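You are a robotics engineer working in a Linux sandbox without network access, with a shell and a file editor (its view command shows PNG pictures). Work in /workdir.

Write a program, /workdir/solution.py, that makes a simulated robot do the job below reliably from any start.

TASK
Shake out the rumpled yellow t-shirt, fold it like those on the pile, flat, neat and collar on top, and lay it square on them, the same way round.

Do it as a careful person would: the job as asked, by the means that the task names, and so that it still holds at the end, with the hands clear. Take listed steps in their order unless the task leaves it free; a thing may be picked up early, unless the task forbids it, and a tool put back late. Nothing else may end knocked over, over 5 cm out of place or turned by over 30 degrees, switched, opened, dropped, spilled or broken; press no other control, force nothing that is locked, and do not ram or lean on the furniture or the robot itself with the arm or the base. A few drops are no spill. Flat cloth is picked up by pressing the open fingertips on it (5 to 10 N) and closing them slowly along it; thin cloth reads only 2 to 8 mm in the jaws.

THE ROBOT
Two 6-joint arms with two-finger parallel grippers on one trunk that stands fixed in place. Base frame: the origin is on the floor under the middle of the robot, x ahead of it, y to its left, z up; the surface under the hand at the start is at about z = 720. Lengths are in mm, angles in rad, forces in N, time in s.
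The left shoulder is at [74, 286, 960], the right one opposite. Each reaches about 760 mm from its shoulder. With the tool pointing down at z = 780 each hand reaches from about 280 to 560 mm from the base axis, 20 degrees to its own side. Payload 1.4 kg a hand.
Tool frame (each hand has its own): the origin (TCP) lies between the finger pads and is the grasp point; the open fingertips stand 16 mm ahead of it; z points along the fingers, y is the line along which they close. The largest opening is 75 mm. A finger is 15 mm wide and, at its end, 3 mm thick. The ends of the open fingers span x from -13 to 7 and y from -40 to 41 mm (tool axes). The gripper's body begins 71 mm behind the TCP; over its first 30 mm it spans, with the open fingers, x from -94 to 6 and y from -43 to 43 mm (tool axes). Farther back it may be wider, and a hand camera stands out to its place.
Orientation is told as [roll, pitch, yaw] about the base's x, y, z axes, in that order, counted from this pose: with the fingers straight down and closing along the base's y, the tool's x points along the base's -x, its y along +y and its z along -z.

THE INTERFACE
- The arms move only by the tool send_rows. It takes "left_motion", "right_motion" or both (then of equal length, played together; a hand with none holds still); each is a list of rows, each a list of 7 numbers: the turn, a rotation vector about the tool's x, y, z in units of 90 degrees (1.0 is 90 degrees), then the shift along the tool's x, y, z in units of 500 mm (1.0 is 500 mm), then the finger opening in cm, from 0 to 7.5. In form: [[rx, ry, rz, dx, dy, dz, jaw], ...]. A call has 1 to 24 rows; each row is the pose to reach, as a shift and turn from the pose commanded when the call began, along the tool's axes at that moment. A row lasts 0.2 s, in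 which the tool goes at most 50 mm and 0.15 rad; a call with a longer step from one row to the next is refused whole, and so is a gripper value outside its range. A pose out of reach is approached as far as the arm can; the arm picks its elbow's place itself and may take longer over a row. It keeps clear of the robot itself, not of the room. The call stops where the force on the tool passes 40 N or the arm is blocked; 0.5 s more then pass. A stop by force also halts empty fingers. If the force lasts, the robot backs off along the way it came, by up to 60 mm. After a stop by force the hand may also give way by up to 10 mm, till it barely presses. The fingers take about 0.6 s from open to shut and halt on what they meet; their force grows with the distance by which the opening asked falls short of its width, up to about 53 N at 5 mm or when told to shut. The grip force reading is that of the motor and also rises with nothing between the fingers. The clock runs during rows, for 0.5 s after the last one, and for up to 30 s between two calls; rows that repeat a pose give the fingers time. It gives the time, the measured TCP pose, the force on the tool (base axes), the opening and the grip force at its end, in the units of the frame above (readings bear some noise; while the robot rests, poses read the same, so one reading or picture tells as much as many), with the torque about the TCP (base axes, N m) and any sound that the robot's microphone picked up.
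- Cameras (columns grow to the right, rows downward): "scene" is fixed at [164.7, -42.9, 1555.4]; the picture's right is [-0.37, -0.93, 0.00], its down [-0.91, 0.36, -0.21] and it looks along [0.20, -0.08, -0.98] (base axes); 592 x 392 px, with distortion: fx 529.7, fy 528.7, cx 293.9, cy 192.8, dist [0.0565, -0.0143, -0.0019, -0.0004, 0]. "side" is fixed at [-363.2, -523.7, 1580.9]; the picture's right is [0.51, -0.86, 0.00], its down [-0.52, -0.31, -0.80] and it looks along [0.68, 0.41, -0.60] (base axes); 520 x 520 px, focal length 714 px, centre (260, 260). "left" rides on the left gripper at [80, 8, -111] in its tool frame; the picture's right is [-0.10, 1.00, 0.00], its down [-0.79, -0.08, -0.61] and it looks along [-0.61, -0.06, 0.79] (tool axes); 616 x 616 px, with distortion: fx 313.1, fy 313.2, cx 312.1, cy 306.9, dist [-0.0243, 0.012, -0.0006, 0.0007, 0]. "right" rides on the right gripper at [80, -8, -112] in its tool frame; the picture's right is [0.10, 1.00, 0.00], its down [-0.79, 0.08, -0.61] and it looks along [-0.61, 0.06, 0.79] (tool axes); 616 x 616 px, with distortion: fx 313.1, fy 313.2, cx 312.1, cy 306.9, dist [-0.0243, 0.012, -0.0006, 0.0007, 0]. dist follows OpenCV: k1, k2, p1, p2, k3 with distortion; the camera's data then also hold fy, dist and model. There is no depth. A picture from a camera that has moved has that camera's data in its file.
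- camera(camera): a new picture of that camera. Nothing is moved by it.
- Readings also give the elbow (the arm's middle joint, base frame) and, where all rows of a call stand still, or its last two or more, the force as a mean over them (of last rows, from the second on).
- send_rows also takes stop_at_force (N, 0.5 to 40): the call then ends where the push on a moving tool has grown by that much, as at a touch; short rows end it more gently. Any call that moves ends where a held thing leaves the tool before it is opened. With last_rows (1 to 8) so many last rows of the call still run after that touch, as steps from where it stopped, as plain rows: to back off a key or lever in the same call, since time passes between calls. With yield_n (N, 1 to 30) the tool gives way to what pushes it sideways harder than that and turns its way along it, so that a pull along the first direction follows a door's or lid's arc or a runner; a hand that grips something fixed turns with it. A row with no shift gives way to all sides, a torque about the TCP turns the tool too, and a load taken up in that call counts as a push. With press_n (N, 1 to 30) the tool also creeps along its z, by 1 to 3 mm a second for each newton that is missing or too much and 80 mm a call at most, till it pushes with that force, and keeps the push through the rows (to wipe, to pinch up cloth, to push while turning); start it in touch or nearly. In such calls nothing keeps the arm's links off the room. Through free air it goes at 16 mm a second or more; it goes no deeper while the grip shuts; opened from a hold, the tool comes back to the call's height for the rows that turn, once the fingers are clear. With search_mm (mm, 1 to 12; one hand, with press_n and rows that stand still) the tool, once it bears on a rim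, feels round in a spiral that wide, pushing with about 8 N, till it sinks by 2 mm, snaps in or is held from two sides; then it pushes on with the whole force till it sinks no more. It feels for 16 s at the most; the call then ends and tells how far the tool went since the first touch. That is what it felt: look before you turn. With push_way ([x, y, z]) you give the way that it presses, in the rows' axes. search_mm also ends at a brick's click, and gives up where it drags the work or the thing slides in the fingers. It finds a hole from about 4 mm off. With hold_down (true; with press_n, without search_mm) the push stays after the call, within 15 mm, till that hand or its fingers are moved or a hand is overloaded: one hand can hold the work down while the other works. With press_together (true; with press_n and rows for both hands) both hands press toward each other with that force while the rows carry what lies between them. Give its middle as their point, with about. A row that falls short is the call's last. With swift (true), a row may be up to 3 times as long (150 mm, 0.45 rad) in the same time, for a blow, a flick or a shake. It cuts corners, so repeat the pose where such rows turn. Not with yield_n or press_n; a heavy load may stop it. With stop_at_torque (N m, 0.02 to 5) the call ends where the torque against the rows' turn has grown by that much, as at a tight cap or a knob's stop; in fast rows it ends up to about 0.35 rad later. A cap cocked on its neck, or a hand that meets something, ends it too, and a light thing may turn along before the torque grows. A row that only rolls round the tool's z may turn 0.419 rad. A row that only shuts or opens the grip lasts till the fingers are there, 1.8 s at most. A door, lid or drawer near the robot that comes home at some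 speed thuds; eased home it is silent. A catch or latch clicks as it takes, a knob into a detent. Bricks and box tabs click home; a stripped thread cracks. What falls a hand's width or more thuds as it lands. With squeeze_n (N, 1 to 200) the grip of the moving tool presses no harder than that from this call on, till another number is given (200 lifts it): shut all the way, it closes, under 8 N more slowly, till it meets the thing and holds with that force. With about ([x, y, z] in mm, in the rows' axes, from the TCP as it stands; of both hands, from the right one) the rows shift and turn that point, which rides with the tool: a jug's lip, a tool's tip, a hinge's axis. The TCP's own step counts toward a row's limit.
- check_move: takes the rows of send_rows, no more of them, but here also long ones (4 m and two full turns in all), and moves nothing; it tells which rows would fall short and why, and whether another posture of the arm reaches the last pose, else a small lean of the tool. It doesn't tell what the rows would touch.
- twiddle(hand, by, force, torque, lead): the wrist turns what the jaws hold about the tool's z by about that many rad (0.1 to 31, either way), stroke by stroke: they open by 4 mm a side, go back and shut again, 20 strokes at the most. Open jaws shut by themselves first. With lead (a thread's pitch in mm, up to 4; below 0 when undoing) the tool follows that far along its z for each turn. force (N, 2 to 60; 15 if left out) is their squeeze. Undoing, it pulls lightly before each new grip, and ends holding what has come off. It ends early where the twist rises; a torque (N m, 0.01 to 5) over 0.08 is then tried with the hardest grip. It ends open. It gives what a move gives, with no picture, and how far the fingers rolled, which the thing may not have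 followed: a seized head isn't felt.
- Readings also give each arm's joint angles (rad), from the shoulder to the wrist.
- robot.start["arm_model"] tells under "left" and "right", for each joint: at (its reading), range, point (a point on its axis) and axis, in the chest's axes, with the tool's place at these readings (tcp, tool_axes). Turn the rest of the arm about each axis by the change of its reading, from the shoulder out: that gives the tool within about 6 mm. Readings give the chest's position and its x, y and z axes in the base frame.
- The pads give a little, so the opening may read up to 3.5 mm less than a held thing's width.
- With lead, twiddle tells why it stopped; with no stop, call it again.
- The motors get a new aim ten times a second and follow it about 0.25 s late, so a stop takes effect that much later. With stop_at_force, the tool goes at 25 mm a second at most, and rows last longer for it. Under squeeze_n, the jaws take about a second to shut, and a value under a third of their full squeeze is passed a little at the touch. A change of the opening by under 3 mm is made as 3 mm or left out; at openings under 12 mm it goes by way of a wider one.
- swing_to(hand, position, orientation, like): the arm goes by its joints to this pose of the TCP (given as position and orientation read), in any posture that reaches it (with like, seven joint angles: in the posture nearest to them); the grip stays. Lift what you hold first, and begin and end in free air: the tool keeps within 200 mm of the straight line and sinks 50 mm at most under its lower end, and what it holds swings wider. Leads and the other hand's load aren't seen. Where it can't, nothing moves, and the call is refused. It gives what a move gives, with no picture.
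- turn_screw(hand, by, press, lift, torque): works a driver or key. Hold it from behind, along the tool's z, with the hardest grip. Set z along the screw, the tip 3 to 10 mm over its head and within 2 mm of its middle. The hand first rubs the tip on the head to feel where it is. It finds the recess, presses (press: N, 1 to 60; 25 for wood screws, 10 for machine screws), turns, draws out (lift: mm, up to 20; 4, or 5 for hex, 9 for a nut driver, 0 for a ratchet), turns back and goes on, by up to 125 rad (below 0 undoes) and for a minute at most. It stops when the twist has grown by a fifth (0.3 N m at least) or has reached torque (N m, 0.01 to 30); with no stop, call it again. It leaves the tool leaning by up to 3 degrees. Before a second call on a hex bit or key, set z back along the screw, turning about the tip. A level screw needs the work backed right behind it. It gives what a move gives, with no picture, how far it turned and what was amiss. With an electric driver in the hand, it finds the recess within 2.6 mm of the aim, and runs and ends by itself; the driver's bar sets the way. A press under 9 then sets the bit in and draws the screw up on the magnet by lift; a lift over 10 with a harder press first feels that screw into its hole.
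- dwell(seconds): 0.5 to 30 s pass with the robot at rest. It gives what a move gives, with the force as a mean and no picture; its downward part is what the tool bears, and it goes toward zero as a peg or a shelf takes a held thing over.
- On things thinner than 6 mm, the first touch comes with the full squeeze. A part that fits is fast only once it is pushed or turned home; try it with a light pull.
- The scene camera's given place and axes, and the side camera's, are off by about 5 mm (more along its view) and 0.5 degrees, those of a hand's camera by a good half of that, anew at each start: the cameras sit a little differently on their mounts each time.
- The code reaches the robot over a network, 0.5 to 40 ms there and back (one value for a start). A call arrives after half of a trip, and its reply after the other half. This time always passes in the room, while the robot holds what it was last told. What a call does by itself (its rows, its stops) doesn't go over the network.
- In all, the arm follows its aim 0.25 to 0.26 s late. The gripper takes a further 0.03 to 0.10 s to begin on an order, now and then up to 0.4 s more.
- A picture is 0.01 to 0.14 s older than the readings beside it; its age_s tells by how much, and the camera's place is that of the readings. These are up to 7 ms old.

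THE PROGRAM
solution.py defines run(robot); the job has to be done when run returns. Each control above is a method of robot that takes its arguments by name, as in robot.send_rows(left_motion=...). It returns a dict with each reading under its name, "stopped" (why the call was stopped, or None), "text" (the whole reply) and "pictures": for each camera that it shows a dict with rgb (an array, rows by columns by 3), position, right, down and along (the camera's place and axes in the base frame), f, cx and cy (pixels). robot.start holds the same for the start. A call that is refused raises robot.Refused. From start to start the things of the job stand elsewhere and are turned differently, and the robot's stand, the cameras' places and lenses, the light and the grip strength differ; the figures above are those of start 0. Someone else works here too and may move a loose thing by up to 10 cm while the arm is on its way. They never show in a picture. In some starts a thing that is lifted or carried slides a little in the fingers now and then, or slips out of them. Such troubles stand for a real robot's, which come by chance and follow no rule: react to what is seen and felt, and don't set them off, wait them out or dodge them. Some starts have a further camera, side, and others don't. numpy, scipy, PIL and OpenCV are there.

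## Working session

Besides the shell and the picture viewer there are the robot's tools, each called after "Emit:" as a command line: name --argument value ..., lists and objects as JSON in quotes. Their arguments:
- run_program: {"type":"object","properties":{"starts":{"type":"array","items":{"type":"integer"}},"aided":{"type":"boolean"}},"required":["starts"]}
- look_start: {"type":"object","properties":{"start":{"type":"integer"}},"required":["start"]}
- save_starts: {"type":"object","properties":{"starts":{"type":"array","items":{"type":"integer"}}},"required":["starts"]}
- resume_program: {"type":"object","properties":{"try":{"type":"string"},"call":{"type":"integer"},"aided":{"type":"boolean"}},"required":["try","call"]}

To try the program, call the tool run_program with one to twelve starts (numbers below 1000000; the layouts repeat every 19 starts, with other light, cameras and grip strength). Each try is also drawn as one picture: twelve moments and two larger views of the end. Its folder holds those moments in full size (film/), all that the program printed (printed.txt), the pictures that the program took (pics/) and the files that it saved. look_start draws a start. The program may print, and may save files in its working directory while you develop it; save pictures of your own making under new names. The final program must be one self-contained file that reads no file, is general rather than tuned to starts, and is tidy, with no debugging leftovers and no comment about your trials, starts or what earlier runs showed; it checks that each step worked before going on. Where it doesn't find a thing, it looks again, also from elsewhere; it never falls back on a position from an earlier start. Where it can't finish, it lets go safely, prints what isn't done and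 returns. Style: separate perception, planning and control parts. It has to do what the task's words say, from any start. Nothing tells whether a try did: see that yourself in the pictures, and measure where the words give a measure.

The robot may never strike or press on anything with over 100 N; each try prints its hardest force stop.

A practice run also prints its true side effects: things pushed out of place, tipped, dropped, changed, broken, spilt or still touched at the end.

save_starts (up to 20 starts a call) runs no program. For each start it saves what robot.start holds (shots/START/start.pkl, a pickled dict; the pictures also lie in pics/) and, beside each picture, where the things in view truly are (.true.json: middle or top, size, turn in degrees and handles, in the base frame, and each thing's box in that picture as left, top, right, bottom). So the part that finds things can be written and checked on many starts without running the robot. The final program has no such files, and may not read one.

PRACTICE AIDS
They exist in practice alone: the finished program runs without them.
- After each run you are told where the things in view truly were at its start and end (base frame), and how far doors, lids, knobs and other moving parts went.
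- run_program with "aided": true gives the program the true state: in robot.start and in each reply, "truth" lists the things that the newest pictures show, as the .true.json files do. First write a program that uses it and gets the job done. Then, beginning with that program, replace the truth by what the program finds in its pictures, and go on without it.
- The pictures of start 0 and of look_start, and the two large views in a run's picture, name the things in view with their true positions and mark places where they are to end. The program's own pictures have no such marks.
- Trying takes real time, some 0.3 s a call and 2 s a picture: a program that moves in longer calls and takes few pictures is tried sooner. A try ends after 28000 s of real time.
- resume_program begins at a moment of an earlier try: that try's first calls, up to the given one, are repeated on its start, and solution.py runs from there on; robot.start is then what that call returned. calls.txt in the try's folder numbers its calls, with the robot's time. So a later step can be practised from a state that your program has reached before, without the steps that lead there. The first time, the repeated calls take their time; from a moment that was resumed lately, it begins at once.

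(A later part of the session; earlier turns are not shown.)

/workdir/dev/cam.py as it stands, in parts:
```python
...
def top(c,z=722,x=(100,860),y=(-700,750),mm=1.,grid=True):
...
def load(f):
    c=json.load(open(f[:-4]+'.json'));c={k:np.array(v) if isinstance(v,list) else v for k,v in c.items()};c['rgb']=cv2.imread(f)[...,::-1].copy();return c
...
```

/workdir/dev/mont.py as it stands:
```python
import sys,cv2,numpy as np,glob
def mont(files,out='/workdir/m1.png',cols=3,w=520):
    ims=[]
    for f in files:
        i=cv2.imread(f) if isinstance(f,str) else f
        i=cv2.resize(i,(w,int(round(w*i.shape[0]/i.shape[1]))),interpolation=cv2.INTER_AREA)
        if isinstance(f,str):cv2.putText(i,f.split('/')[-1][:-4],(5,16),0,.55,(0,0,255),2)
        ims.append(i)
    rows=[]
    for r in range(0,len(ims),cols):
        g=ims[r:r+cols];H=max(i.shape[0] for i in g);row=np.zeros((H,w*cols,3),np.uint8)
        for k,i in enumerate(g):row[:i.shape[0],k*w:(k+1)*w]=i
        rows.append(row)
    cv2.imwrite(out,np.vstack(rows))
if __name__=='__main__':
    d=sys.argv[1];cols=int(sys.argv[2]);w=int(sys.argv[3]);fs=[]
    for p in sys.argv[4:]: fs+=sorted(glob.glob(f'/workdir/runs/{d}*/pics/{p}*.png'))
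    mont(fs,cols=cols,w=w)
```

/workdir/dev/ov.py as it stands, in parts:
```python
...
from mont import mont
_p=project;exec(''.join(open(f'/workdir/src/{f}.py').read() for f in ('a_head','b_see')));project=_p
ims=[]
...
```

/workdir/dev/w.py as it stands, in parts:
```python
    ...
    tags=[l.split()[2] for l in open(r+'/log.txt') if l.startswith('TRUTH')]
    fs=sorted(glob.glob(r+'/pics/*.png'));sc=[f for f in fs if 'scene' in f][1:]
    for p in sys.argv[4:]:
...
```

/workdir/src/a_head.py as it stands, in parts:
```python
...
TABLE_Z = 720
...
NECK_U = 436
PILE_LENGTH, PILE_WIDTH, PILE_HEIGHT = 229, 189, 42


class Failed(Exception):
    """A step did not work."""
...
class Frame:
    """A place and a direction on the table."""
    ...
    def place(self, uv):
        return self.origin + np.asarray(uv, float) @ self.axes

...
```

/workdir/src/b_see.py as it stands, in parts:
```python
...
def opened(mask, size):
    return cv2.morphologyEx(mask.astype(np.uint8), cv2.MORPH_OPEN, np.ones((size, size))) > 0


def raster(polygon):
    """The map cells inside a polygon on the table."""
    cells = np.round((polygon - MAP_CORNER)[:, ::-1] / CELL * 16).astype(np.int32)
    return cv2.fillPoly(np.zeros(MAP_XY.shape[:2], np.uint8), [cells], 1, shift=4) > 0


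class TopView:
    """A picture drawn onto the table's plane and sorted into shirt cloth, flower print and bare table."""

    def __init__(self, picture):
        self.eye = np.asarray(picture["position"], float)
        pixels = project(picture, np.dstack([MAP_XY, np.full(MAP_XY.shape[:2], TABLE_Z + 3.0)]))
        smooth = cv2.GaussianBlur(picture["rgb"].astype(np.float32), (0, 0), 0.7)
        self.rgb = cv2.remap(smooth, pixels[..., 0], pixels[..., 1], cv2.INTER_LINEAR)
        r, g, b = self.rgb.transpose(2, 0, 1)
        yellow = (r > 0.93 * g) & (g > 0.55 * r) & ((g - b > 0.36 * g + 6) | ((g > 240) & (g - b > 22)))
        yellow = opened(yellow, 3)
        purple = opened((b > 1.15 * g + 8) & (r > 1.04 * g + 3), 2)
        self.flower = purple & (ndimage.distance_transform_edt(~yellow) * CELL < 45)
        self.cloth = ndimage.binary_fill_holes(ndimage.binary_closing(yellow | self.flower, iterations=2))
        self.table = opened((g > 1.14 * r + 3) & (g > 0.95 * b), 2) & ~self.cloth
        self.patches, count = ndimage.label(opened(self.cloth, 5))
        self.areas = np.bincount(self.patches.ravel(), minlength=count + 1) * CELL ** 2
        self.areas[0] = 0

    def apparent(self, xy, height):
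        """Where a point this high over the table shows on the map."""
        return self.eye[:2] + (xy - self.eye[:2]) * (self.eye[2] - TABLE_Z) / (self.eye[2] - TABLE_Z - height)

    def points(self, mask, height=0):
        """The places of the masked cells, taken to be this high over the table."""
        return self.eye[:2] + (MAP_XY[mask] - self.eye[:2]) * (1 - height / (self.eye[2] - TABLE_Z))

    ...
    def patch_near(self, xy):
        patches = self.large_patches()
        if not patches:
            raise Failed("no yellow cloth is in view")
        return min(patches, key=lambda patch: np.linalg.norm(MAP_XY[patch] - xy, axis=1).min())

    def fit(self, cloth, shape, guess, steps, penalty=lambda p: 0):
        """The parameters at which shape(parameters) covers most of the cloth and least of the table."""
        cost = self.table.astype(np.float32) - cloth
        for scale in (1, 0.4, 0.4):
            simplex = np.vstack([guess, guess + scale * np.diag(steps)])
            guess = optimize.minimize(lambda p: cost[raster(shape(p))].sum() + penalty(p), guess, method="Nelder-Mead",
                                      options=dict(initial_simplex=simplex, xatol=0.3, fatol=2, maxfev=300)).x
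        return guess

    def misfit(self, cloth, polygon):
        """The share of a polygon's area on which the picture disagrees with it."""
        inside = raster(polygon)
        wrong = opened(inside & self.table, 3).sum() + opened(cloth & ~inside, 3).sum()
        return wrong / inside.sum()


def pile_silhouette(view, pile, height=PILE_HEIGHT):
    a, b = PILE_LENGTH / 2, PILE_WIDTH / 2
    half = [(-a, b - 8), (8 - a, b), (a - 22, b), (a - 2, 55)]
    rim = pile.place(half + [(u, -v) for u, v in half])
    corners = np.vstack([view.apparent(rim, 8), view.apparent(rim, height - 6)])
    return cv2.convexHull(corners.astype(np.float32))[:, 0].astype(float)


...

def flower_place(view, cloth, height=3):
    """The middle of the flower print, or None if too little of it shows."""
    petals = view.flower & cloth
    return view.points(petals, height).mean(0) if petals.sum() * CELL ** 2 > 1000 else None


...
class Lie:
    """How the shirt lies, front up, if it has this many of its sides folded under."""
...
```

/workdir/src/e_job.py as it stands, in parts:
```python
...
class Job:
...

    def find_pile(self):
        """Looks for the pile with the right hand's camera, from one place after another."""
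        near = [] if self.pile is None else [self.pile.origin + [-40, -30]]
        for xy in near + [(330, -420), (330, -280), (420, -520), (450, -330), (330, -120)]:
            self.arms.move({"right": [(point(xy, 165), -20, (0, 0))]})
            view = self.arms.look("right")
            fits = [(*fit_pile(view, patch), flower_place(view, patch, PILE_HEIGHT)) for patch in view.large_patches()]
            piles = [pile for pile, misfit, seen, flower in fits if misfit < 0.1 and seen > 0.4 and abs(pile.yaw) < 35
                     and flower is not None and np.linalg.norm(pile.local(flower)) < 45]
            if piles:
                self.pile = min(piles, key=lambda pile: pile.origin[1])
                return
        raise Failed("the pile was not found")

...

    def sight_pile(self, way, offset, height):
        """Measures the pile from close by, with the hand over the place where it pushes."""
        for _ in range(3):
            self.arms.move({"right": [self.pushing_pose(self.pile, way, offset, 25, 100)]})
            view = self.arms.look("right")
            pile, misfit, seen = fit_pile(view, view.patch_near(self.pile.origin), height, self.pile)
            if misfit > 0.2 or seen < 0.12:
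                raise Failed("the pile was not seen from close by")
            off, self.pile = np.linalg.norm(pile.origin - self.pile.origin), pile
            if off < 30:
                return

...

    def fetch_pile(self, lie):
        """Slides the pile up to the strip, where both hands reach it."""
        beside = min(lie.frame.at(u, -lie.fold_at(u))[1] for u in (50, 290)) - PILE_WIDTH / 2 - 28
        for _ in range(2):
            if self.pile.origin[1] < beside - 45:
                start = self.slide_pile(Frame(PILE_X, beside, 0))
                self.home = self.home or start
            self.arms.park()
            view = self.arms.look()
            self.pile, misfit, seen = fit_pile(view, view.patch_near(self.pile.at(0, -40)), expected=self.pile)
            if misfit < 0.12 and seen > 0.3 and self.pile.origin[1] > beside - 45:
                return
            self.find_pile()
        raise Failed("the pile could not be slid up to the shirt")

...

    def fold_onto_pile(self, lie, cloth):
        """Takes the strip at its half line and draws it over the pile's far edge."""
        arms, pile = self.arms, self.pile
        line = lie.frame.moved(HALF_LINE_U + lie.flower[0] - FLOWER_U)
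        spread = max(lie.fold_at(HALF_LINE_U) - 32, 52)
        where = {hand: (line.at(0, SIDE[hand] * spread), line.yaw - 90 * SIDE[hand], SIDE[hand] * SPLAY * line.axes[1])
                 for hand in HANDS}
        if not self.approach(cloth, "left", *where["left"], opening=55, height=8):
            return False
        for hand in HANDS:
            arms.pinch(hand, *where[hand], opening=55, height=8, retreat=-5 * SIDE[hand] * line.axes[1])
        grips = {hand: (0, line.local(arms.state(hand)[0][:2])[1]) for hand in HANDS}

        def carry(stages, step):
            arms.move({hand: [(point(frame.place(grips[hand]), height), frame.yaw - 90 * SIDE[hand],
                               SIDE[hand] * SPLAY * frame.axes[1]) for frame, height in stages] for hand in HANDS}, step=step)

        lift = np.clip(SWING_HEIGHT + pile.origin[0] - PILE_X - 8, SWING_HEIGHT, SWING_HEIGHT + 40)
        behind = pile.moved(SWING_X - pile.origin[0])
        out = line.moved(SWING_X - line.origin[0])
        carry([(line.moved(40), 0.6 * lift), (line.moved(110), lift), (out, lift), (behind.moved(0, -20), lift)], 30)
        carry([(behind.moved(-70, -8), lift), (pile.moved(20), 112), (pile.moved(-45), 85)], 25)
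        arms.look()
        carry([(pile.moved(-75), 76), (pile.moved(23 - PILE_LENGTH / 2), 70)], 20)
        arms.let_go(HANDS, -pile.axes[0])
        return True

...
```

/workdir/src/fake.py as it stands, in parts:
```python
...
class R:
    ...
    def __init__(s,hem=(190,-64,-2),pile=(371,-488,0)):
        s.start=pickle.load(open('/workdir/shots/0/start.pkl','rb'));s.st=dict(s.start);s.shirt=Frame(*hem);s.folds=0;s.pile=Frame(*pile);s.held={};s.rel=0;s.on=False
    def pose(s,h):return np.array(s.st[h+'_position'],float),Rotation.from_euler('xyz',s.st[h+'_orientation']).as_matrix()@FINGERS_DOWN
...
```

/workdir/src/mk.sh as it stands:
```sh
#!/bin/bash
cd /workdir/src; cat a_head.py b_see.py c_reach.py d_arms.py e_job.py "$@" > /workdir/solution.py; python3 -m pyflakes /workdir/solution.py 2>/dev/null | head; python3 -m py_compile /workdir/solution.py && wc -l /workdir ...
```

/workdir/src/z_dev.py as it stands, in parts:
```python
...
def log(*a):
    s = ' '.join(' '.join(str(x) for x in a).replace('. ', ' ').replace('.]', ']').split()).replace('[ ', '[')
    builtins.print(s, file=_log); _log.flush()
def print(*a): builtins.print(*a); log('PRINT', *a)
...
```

View /workdir/m1.png

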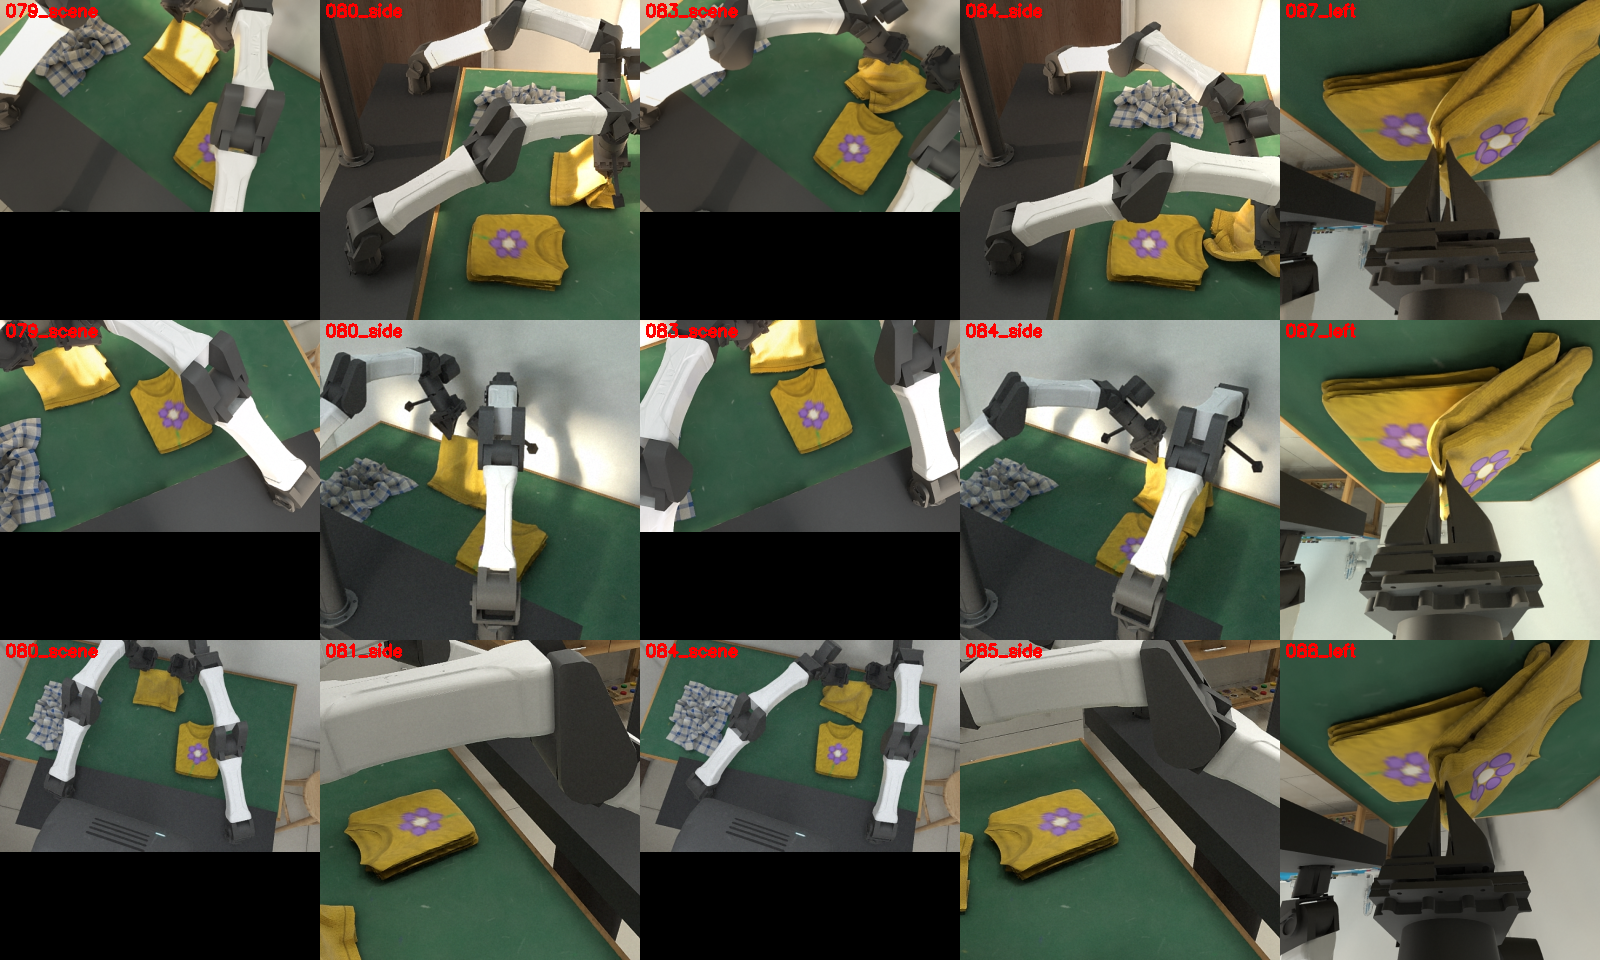

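```bash
cd /workdir/dev; python3 - <<'E'
import glob,re,numpy as np
for r in sorted(glob.glob('/workdir/runs/015_*')):
    L=open(r+'/log.txt').read().split('\n');o=r[-3:]
    for i,l in enumerate(L):
        if l.startswith('= read_lie Lie'):
            m=re.match(r'= read_lie Lie(\d) F\((.*?)\) \[(.*?)\] m(\S+) fl\[(.*?)\]',l);k=int(m[1]);x,y,a=map(float,m[2].split(','));t=eval(L[i-1].split()[4])
            c=np.array(t[2])[:,:2];nk=np.array(t[3][:2]);u=np.array([np.cos(np.radians(a)),np.sin(np.radians(a))]);v=np.array([-u[1],u[0]])
            if k==0: o+=f" |cam err hem {np.round(np.array([x,y])-(c[0]+c[1])/2)} neck {np.round(np.array([x,y])+436*u-nk)}"
            if k==1: o+=f" |A [{m[3]}] edge y {y+float(m[3].split()[0]):.0f},{y+436*u[1]+float(m[3].split()[1]):.0f} fl{m[5].split()[1]}"
            if k==2: o+=f" |B [{m[3]}] fl{m[5].split()[1]}"
    print(o)
E
```

```text
114 |cam err hem [ 6. 12.] neck [ 7. 10.] |A [102 104] edge y 204,181 fl-2 |B [93 89] fl-12
116 |cam err hem [3. 2.] neck [ 5. -0.] |A [82 88] edge y 166,186 fl-0 |B [90 92] fl2
118 |cam err hem [-1.  6.] neck [0. 5.] |A [101 81] edge y 205,179 fl-2 |B [89 88] fl-2
120 |cam err hem [12. -8.] neck [14. -9.] |A [76 78] edge y 184,175 fl-5 |B [114 78] fl6
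121 |cam err hem [-0. -2.] neck [ 1. -0.] |A [106 78] edge y 209,174 fl-3 |B [110 93] fl7
124 |cam err hem [-3. -0.] neck [-2.  3.]
125 |cam err hem [1. 4.] neck [3. 6.] |cam err hem [-2. -8.] neck [3. 6.] |A [112 100] edge y 202,181 fl-1 |B [105 89] fl-7
126 |cam err hem [-4.  2.] neck [-2.  2.] |A [90 95] edge y 191,198 fl-2 |B [92 89] fl-5
128 |cam err hem [-0.  7.] neck [1. 6.] |A [90 89] edge y 166,186 fl-3 |B [94 91] fl-4
129 |cam err hem [4. 4.] neck [6. 2.]
130 |cam err hem [ 4. -1.] neck [ 5. -0.] |cam err hem [ 0. -0.] neck [4. 0.] |A [104 67] edge y 196,161 fl-4 |B [100 93] fl2
131 |cam err hem [  8. -10.] neck [ 9. -9.] |A [71 69] edge y 192,174 fl-9 |B [90 97] fl14
```

```bash
cd /workdir/runs; sed -n '5,21p;58,70p' 015_start114/calls.txt | awk '{printf "%s:%s ", $1,$2}'; echo; grep -h rose 015_*/log.txt | awk '{print $4, $(NF-1), $NF}' | tr '\n' ';' | cut -c1-1500; grep -n "def take" -A14 ../dev/lib3.py | cut -c1-200
```

```text
5:3.8 6:6.4 7:6.4 8:7.4 9:8.7 10:14.2 11:15.4 12:16.7 13:19.5 14:20.4 15:21.7 16:23.1 17:24.8 18:25.9 19:29.7 20:33.2 21:34.1 58:100.8 59:100.8 60:101.8 61:103.2 62:104.9 63:106.0 64:109.4 65:110.3 66:111.7 67:117.2 68:118.3 69:122.2 70:125.3 
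|r w3.2 23;|l w2.3 52;|l w3.6 15;|r w4.2 13;|l w5.7 40;|r w6.8 9;|r w3.7 21;|l w4.0 16;|l w3.7 12;|r w3.4 50;|r w3.8 11;|l w3.8 18;|l w3.1 54;|r w3.4 54;|l w5.5 36;|r w4.4 55;|r w3.5 12;|l w3.8 12;|l w3.5 18;|r w3.1 22;|l w2.8 58;|r w5.9 10;|r w3.0 49;|l w3.3 50;|l w3.3 16;|r w4.1 7;|l w7.4 14;|r w5.2 50;|r w3.2 22;|l w3.2 60;|r w2.9 60;|l w2.7 60;|r w4.8 19;|l w2.9 60;|l w3.6 13;|r w2.7 60;|l w4.9 60;|r w4.9 60;|r w3.7 54;|l w4.1 17;|l w3.7 11;|r w3.0 22;|l w6.3 41;|r w4.4 54;|r w3.6 22;|l w4.2 52;|l w3.9 9;|r w3.6 51;|r w1.9 50;|l w4.2 16;|r w3.0 53;|l w2.4 16;|r w4.3 17;|l w4.3 53;|l w3.6 13;|r w3.4 53;|l w4.5 53;|r w6.3 14;|r w4.0 16;|l w4.3 20;|l w4.0 18;|r w3.2 58;|l w6.1 15;|r w6.8 11;
```

```bash
cd /workdir/dev; ls ../shots | tr '\n' ' '; python3 - <<'E'
import glob,re,os
from cam import *
from mont import mont
ims=[]
for d in sorted(os.listdir('/workdir/shots'),key=lambda s:int(s) if s.isdigit() else -1):
    if d.isdigit() and int(d)%19==18:
        f=glob.glob(f'/workdir/shots/{d}/pics/*scene.png')[0]
        im=top(load(f),y=(-150,400),x=(110,600),mm=1.1);cv2.putText(im,d,(40,430),0,.6,(255,255,255),2);ims.append(im)
        f=glob.glob(f'/workdir/shots/{d}/pics/*left.png')[0];ims.append(cv2.imread(f)[:550])
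mont(ims,cols=4,w=380)
E
```

```text
0 1 10 1000 1001 1002 11 12 123456 13 14 15 16 17 18 19 2 20 21 3 37 4 5 50000 50001 56 6 7 75 8 9 94 999999 
```

View /workdir/m1.png

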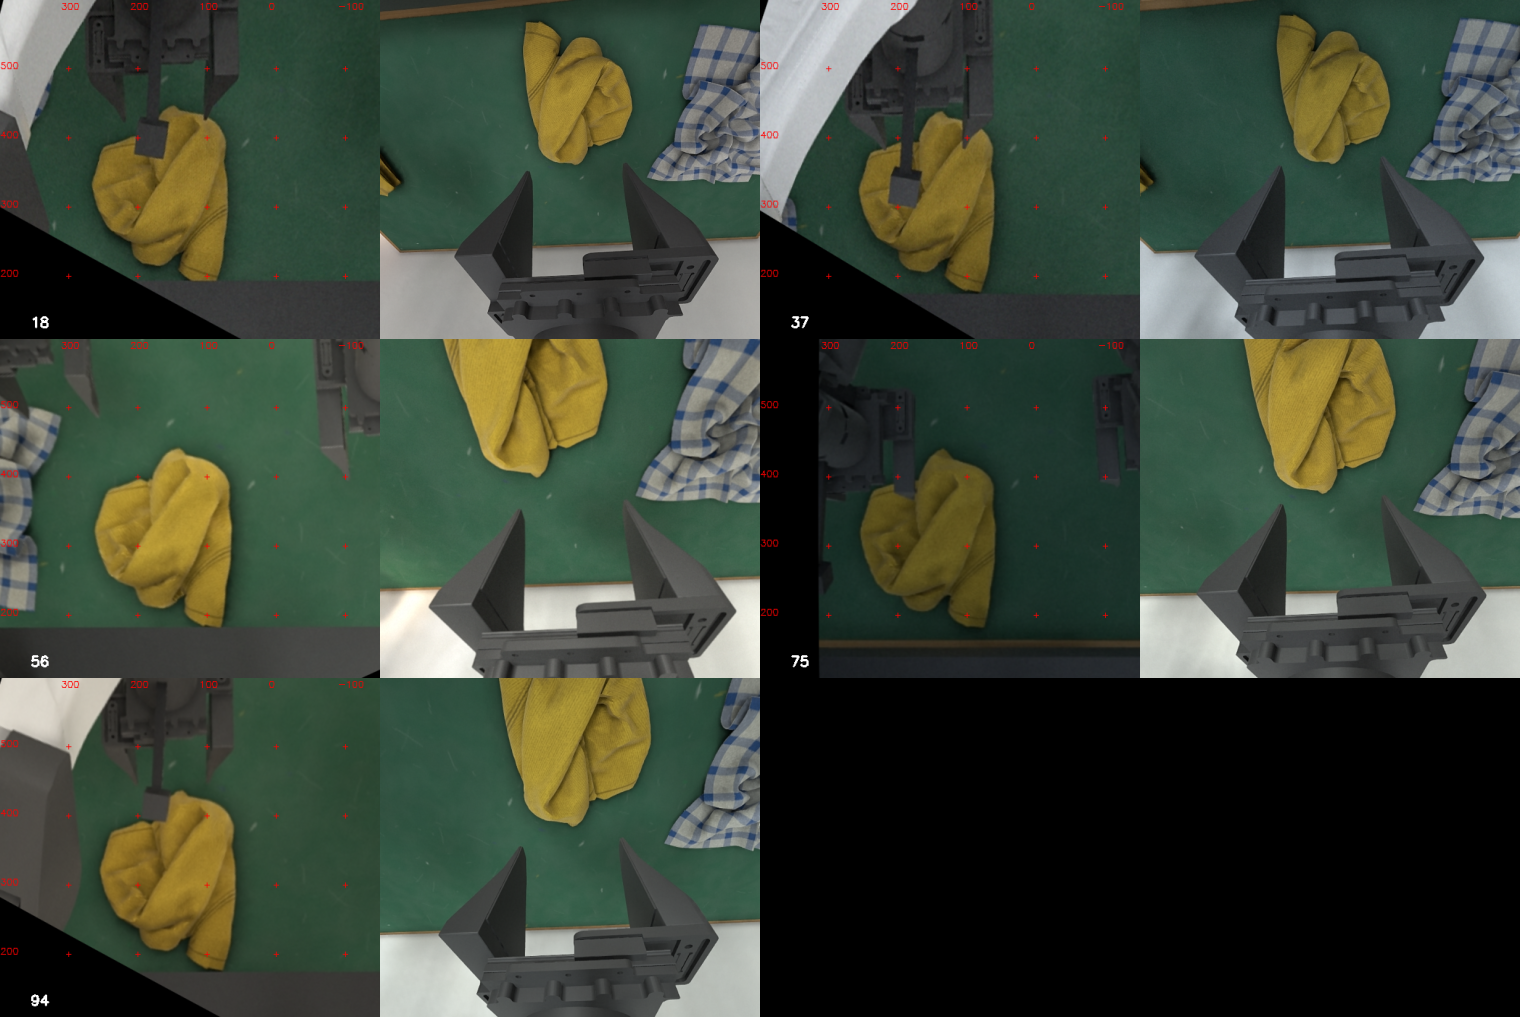

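```bash
cd /workdir/src; python3 - <<'E'
import re
s=open('b_see.py').read()
s=s.replace('''    """A picture drawn onto the table's plane and sorted into shirt cloth, flower print and bare table."""

    def __init__(self, picture):
''','''    """A picture drawn onto the table's plane and sorted into shirt cloth, flower print and bare table.

    In the first clear_rows of the picture, no part of the robot can hide the cloth.
    """

    def __init__(self, picture, clear_rows=0):
''')
s=s.replace('''        self.patches, count''','''        clear = (pixels > 2).all(-1) & (pixels[..., 0] < smooth.shape[1] - 3) & (pixels[..., 1] < clear_rows)
        self.bare = self.table | (clear & ~self.cloth)
        self.patches, count''')
s=s.replace("cost = self.table.astype","cost = self.bare.astype").replace("opened(inside & self.table, 3)","opened(inside & self.bare, 3)")
s=s.replace("shows on the map.\"\"\"\n        return self.eye[:2] + (xy - self.eye[:2]) * (self.eye[2] - TABLE_Z) / (self.eye[2] - TABLE_Z - height)",
 "shows on the map.\"\"\"\n        return self.eye[:2] + (xy - self.eye[:2]) / (1 - height / (self.eye[2] - TABLE_Z))")
a=s.index('def pile_silhouette');b=s.index('def flower_place')
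s=s[:a]+'''def convex(points):
    return cv2.convexHull(points.astype(np.float32))[:, 0].astype(float)


def fit_pile(view, cloth, corners=PILE_CORNERS, expected=None):
    """The frame of the pile's middle, the misfit, and the share of the pile that is in view."""
    def shape(p):
        return convex(view.apparent(Frame(*p).place(corners[:, :2]), corners[:, 2:]))

    guess = np.r_[view.points(cloth, PILE_HEIGHT / 2).mean(0), 0] if expected is None else np.r_[expected.origin, expected.yaw]
    best = view.fit(cloth, shape, guess, (25, 25, 10))
    inside = raster(shape(best))
    near = ndimage.binary_dilation(inside, iterations=12)
    return Frame(*best), view.misfit(cloth & near, shape(best)), (inside & cloth).sum() / inside.sum()


'''+s[b:]
open('b_see.py','w').write(s)
s=open('a_head.py').read()
s=s.replace("229, 189, 42\n","229, 189, 42\nPILE_CORNERS = np.array([(u, side * v, height) for u, v in ((-114, 80), (-106, 86), (88, 94), (113, 55))\n                         for side in (1, -1) for height in (8, 36)], float)\n")
open('a_head.py','w').write(s)
E
cd ../dev; cat > tq2.py <<'E'
import sys,glob,re
from cam import load,top
from mont import mont
exec(''.join(open(f'/workdir/src/{f}.py').read() for f in ('a_head','b_see')))
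ims=[]
for r in sorted(glob.glob('/workdir/runs/015_*')):
    L=[l for l in open(r+'/log.txt') if l.startswith('PIC')];fs=sorted(glob.glob(r+'/pics/*.png'));fs=[f for f in fs if '/000_' not in f];o=r[-3:];done=0
    for l,f in zip(L,fs):
        w=l.split()
        if 'fold_onto' in w[3]: break
        if w[3] in('find_pile','sight_pile','fetch_pile'):
            tr=[eval(x) for x in w[4:] if len(eval(x))==2]
            if not tr: continue
            T=np.mean([[t[0][0],t[0][1],t[1]+90] for t in tr],0)
            v=TopView(load(f),0 if 'scene' in f else 245);p=v.patch_near(T[:2])
            F,m,s=fit_pile(v,p,expected=Frame(T[0]+15,T[1]-10,T[2]+4))
            o+=f" |{w[3][:5]} {np.round(np.r_[F.origin,F.yaw]-T).astype(int)} m{m:.3f} s{s:.2f}"
            if w[3]=='fetch_pile' and len(ims)<6:
                im=top(load(f),z=723,y=(T[1]-160,T[1]+160),x=(int(T[0])-160,int(T[0])+160),mm=.64,grid=False)
                P=convex(v.apparent(F.place(PILE_CORNERS[:,:2]),PILE_CORNERS[:,2:]))
                cv2.polylines(im,[np.round(np.c_[T[1]+160-P[:,1],int(T[0])+160-P[:,0]]/.64).astype(np.int32)],True,(0,0,255));ims.append(im)
    print(o)
mont(ims,cols=6,w=260)
E
python3 tq2.py
```

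```text
114 |find_ [-9  1 -2] m0.061 s0.82 |sight [-8  5  2] m0.024 s0.30 |fetch [-1 12  2] m0.026 s0.93
116 |find_ [  5 -15   1] m0.032 s0.90 |sight [-14 -15   2] m0.029 s0.29
118 |find_ [-6 -2 -1] m0.065 s0.83 |sight [-10   0   3] m0.025 s0.30 |fetch [-7  7  2] m0.022 s0.94
120 |find_ [-16   6   4] m0.031 s0.91 |sight [-17  12   7] m0.016 s0.31 |fetch [ 5 -6  0] m0.019 s0.94
121 |find_ [-10  10   0] m0.075 s0.85 |sight [-12  12   3] m0.020 s0.31 |fetch [-5  4  0] m0.032 s0.91
124 |find_ [-7 -5  3] m0.064 s0.86
125 |find_ [-12  22  13] m0.058 s0.81 |sight [-34  -1   9] m0.008 s0.34 |sight [-39  -2   9] m0.006 s0.22 |fetch [-1  7  0] m0.016 s0.96
126 |find_ [-10   4  -7] m0.064 s0.85 |sight [11  4 -2] m0.028 s0.33 |fetch [-12   2   2] m0.025 s0.94
128 |find_ [ 5 -5 -1] m0.024 s0.86 |sight [ -6 -14   1] m0.026 s0.35
129 |find_ [ 11 -14  -1] m0.030 s0.89
130 |find_ [ 3 -4  0] m0.014 s0.72 |sight [-7 -6  2] m0.002 s0.27 |fetch [ 1 -1  1] m0.033 s0.91
131 |find_ [-15   2   1] m0.054 s0.85 |sight [-13   2   1] m0.026 s0.29 |fetch [  1 -10   0] m0.022 s0.93
```

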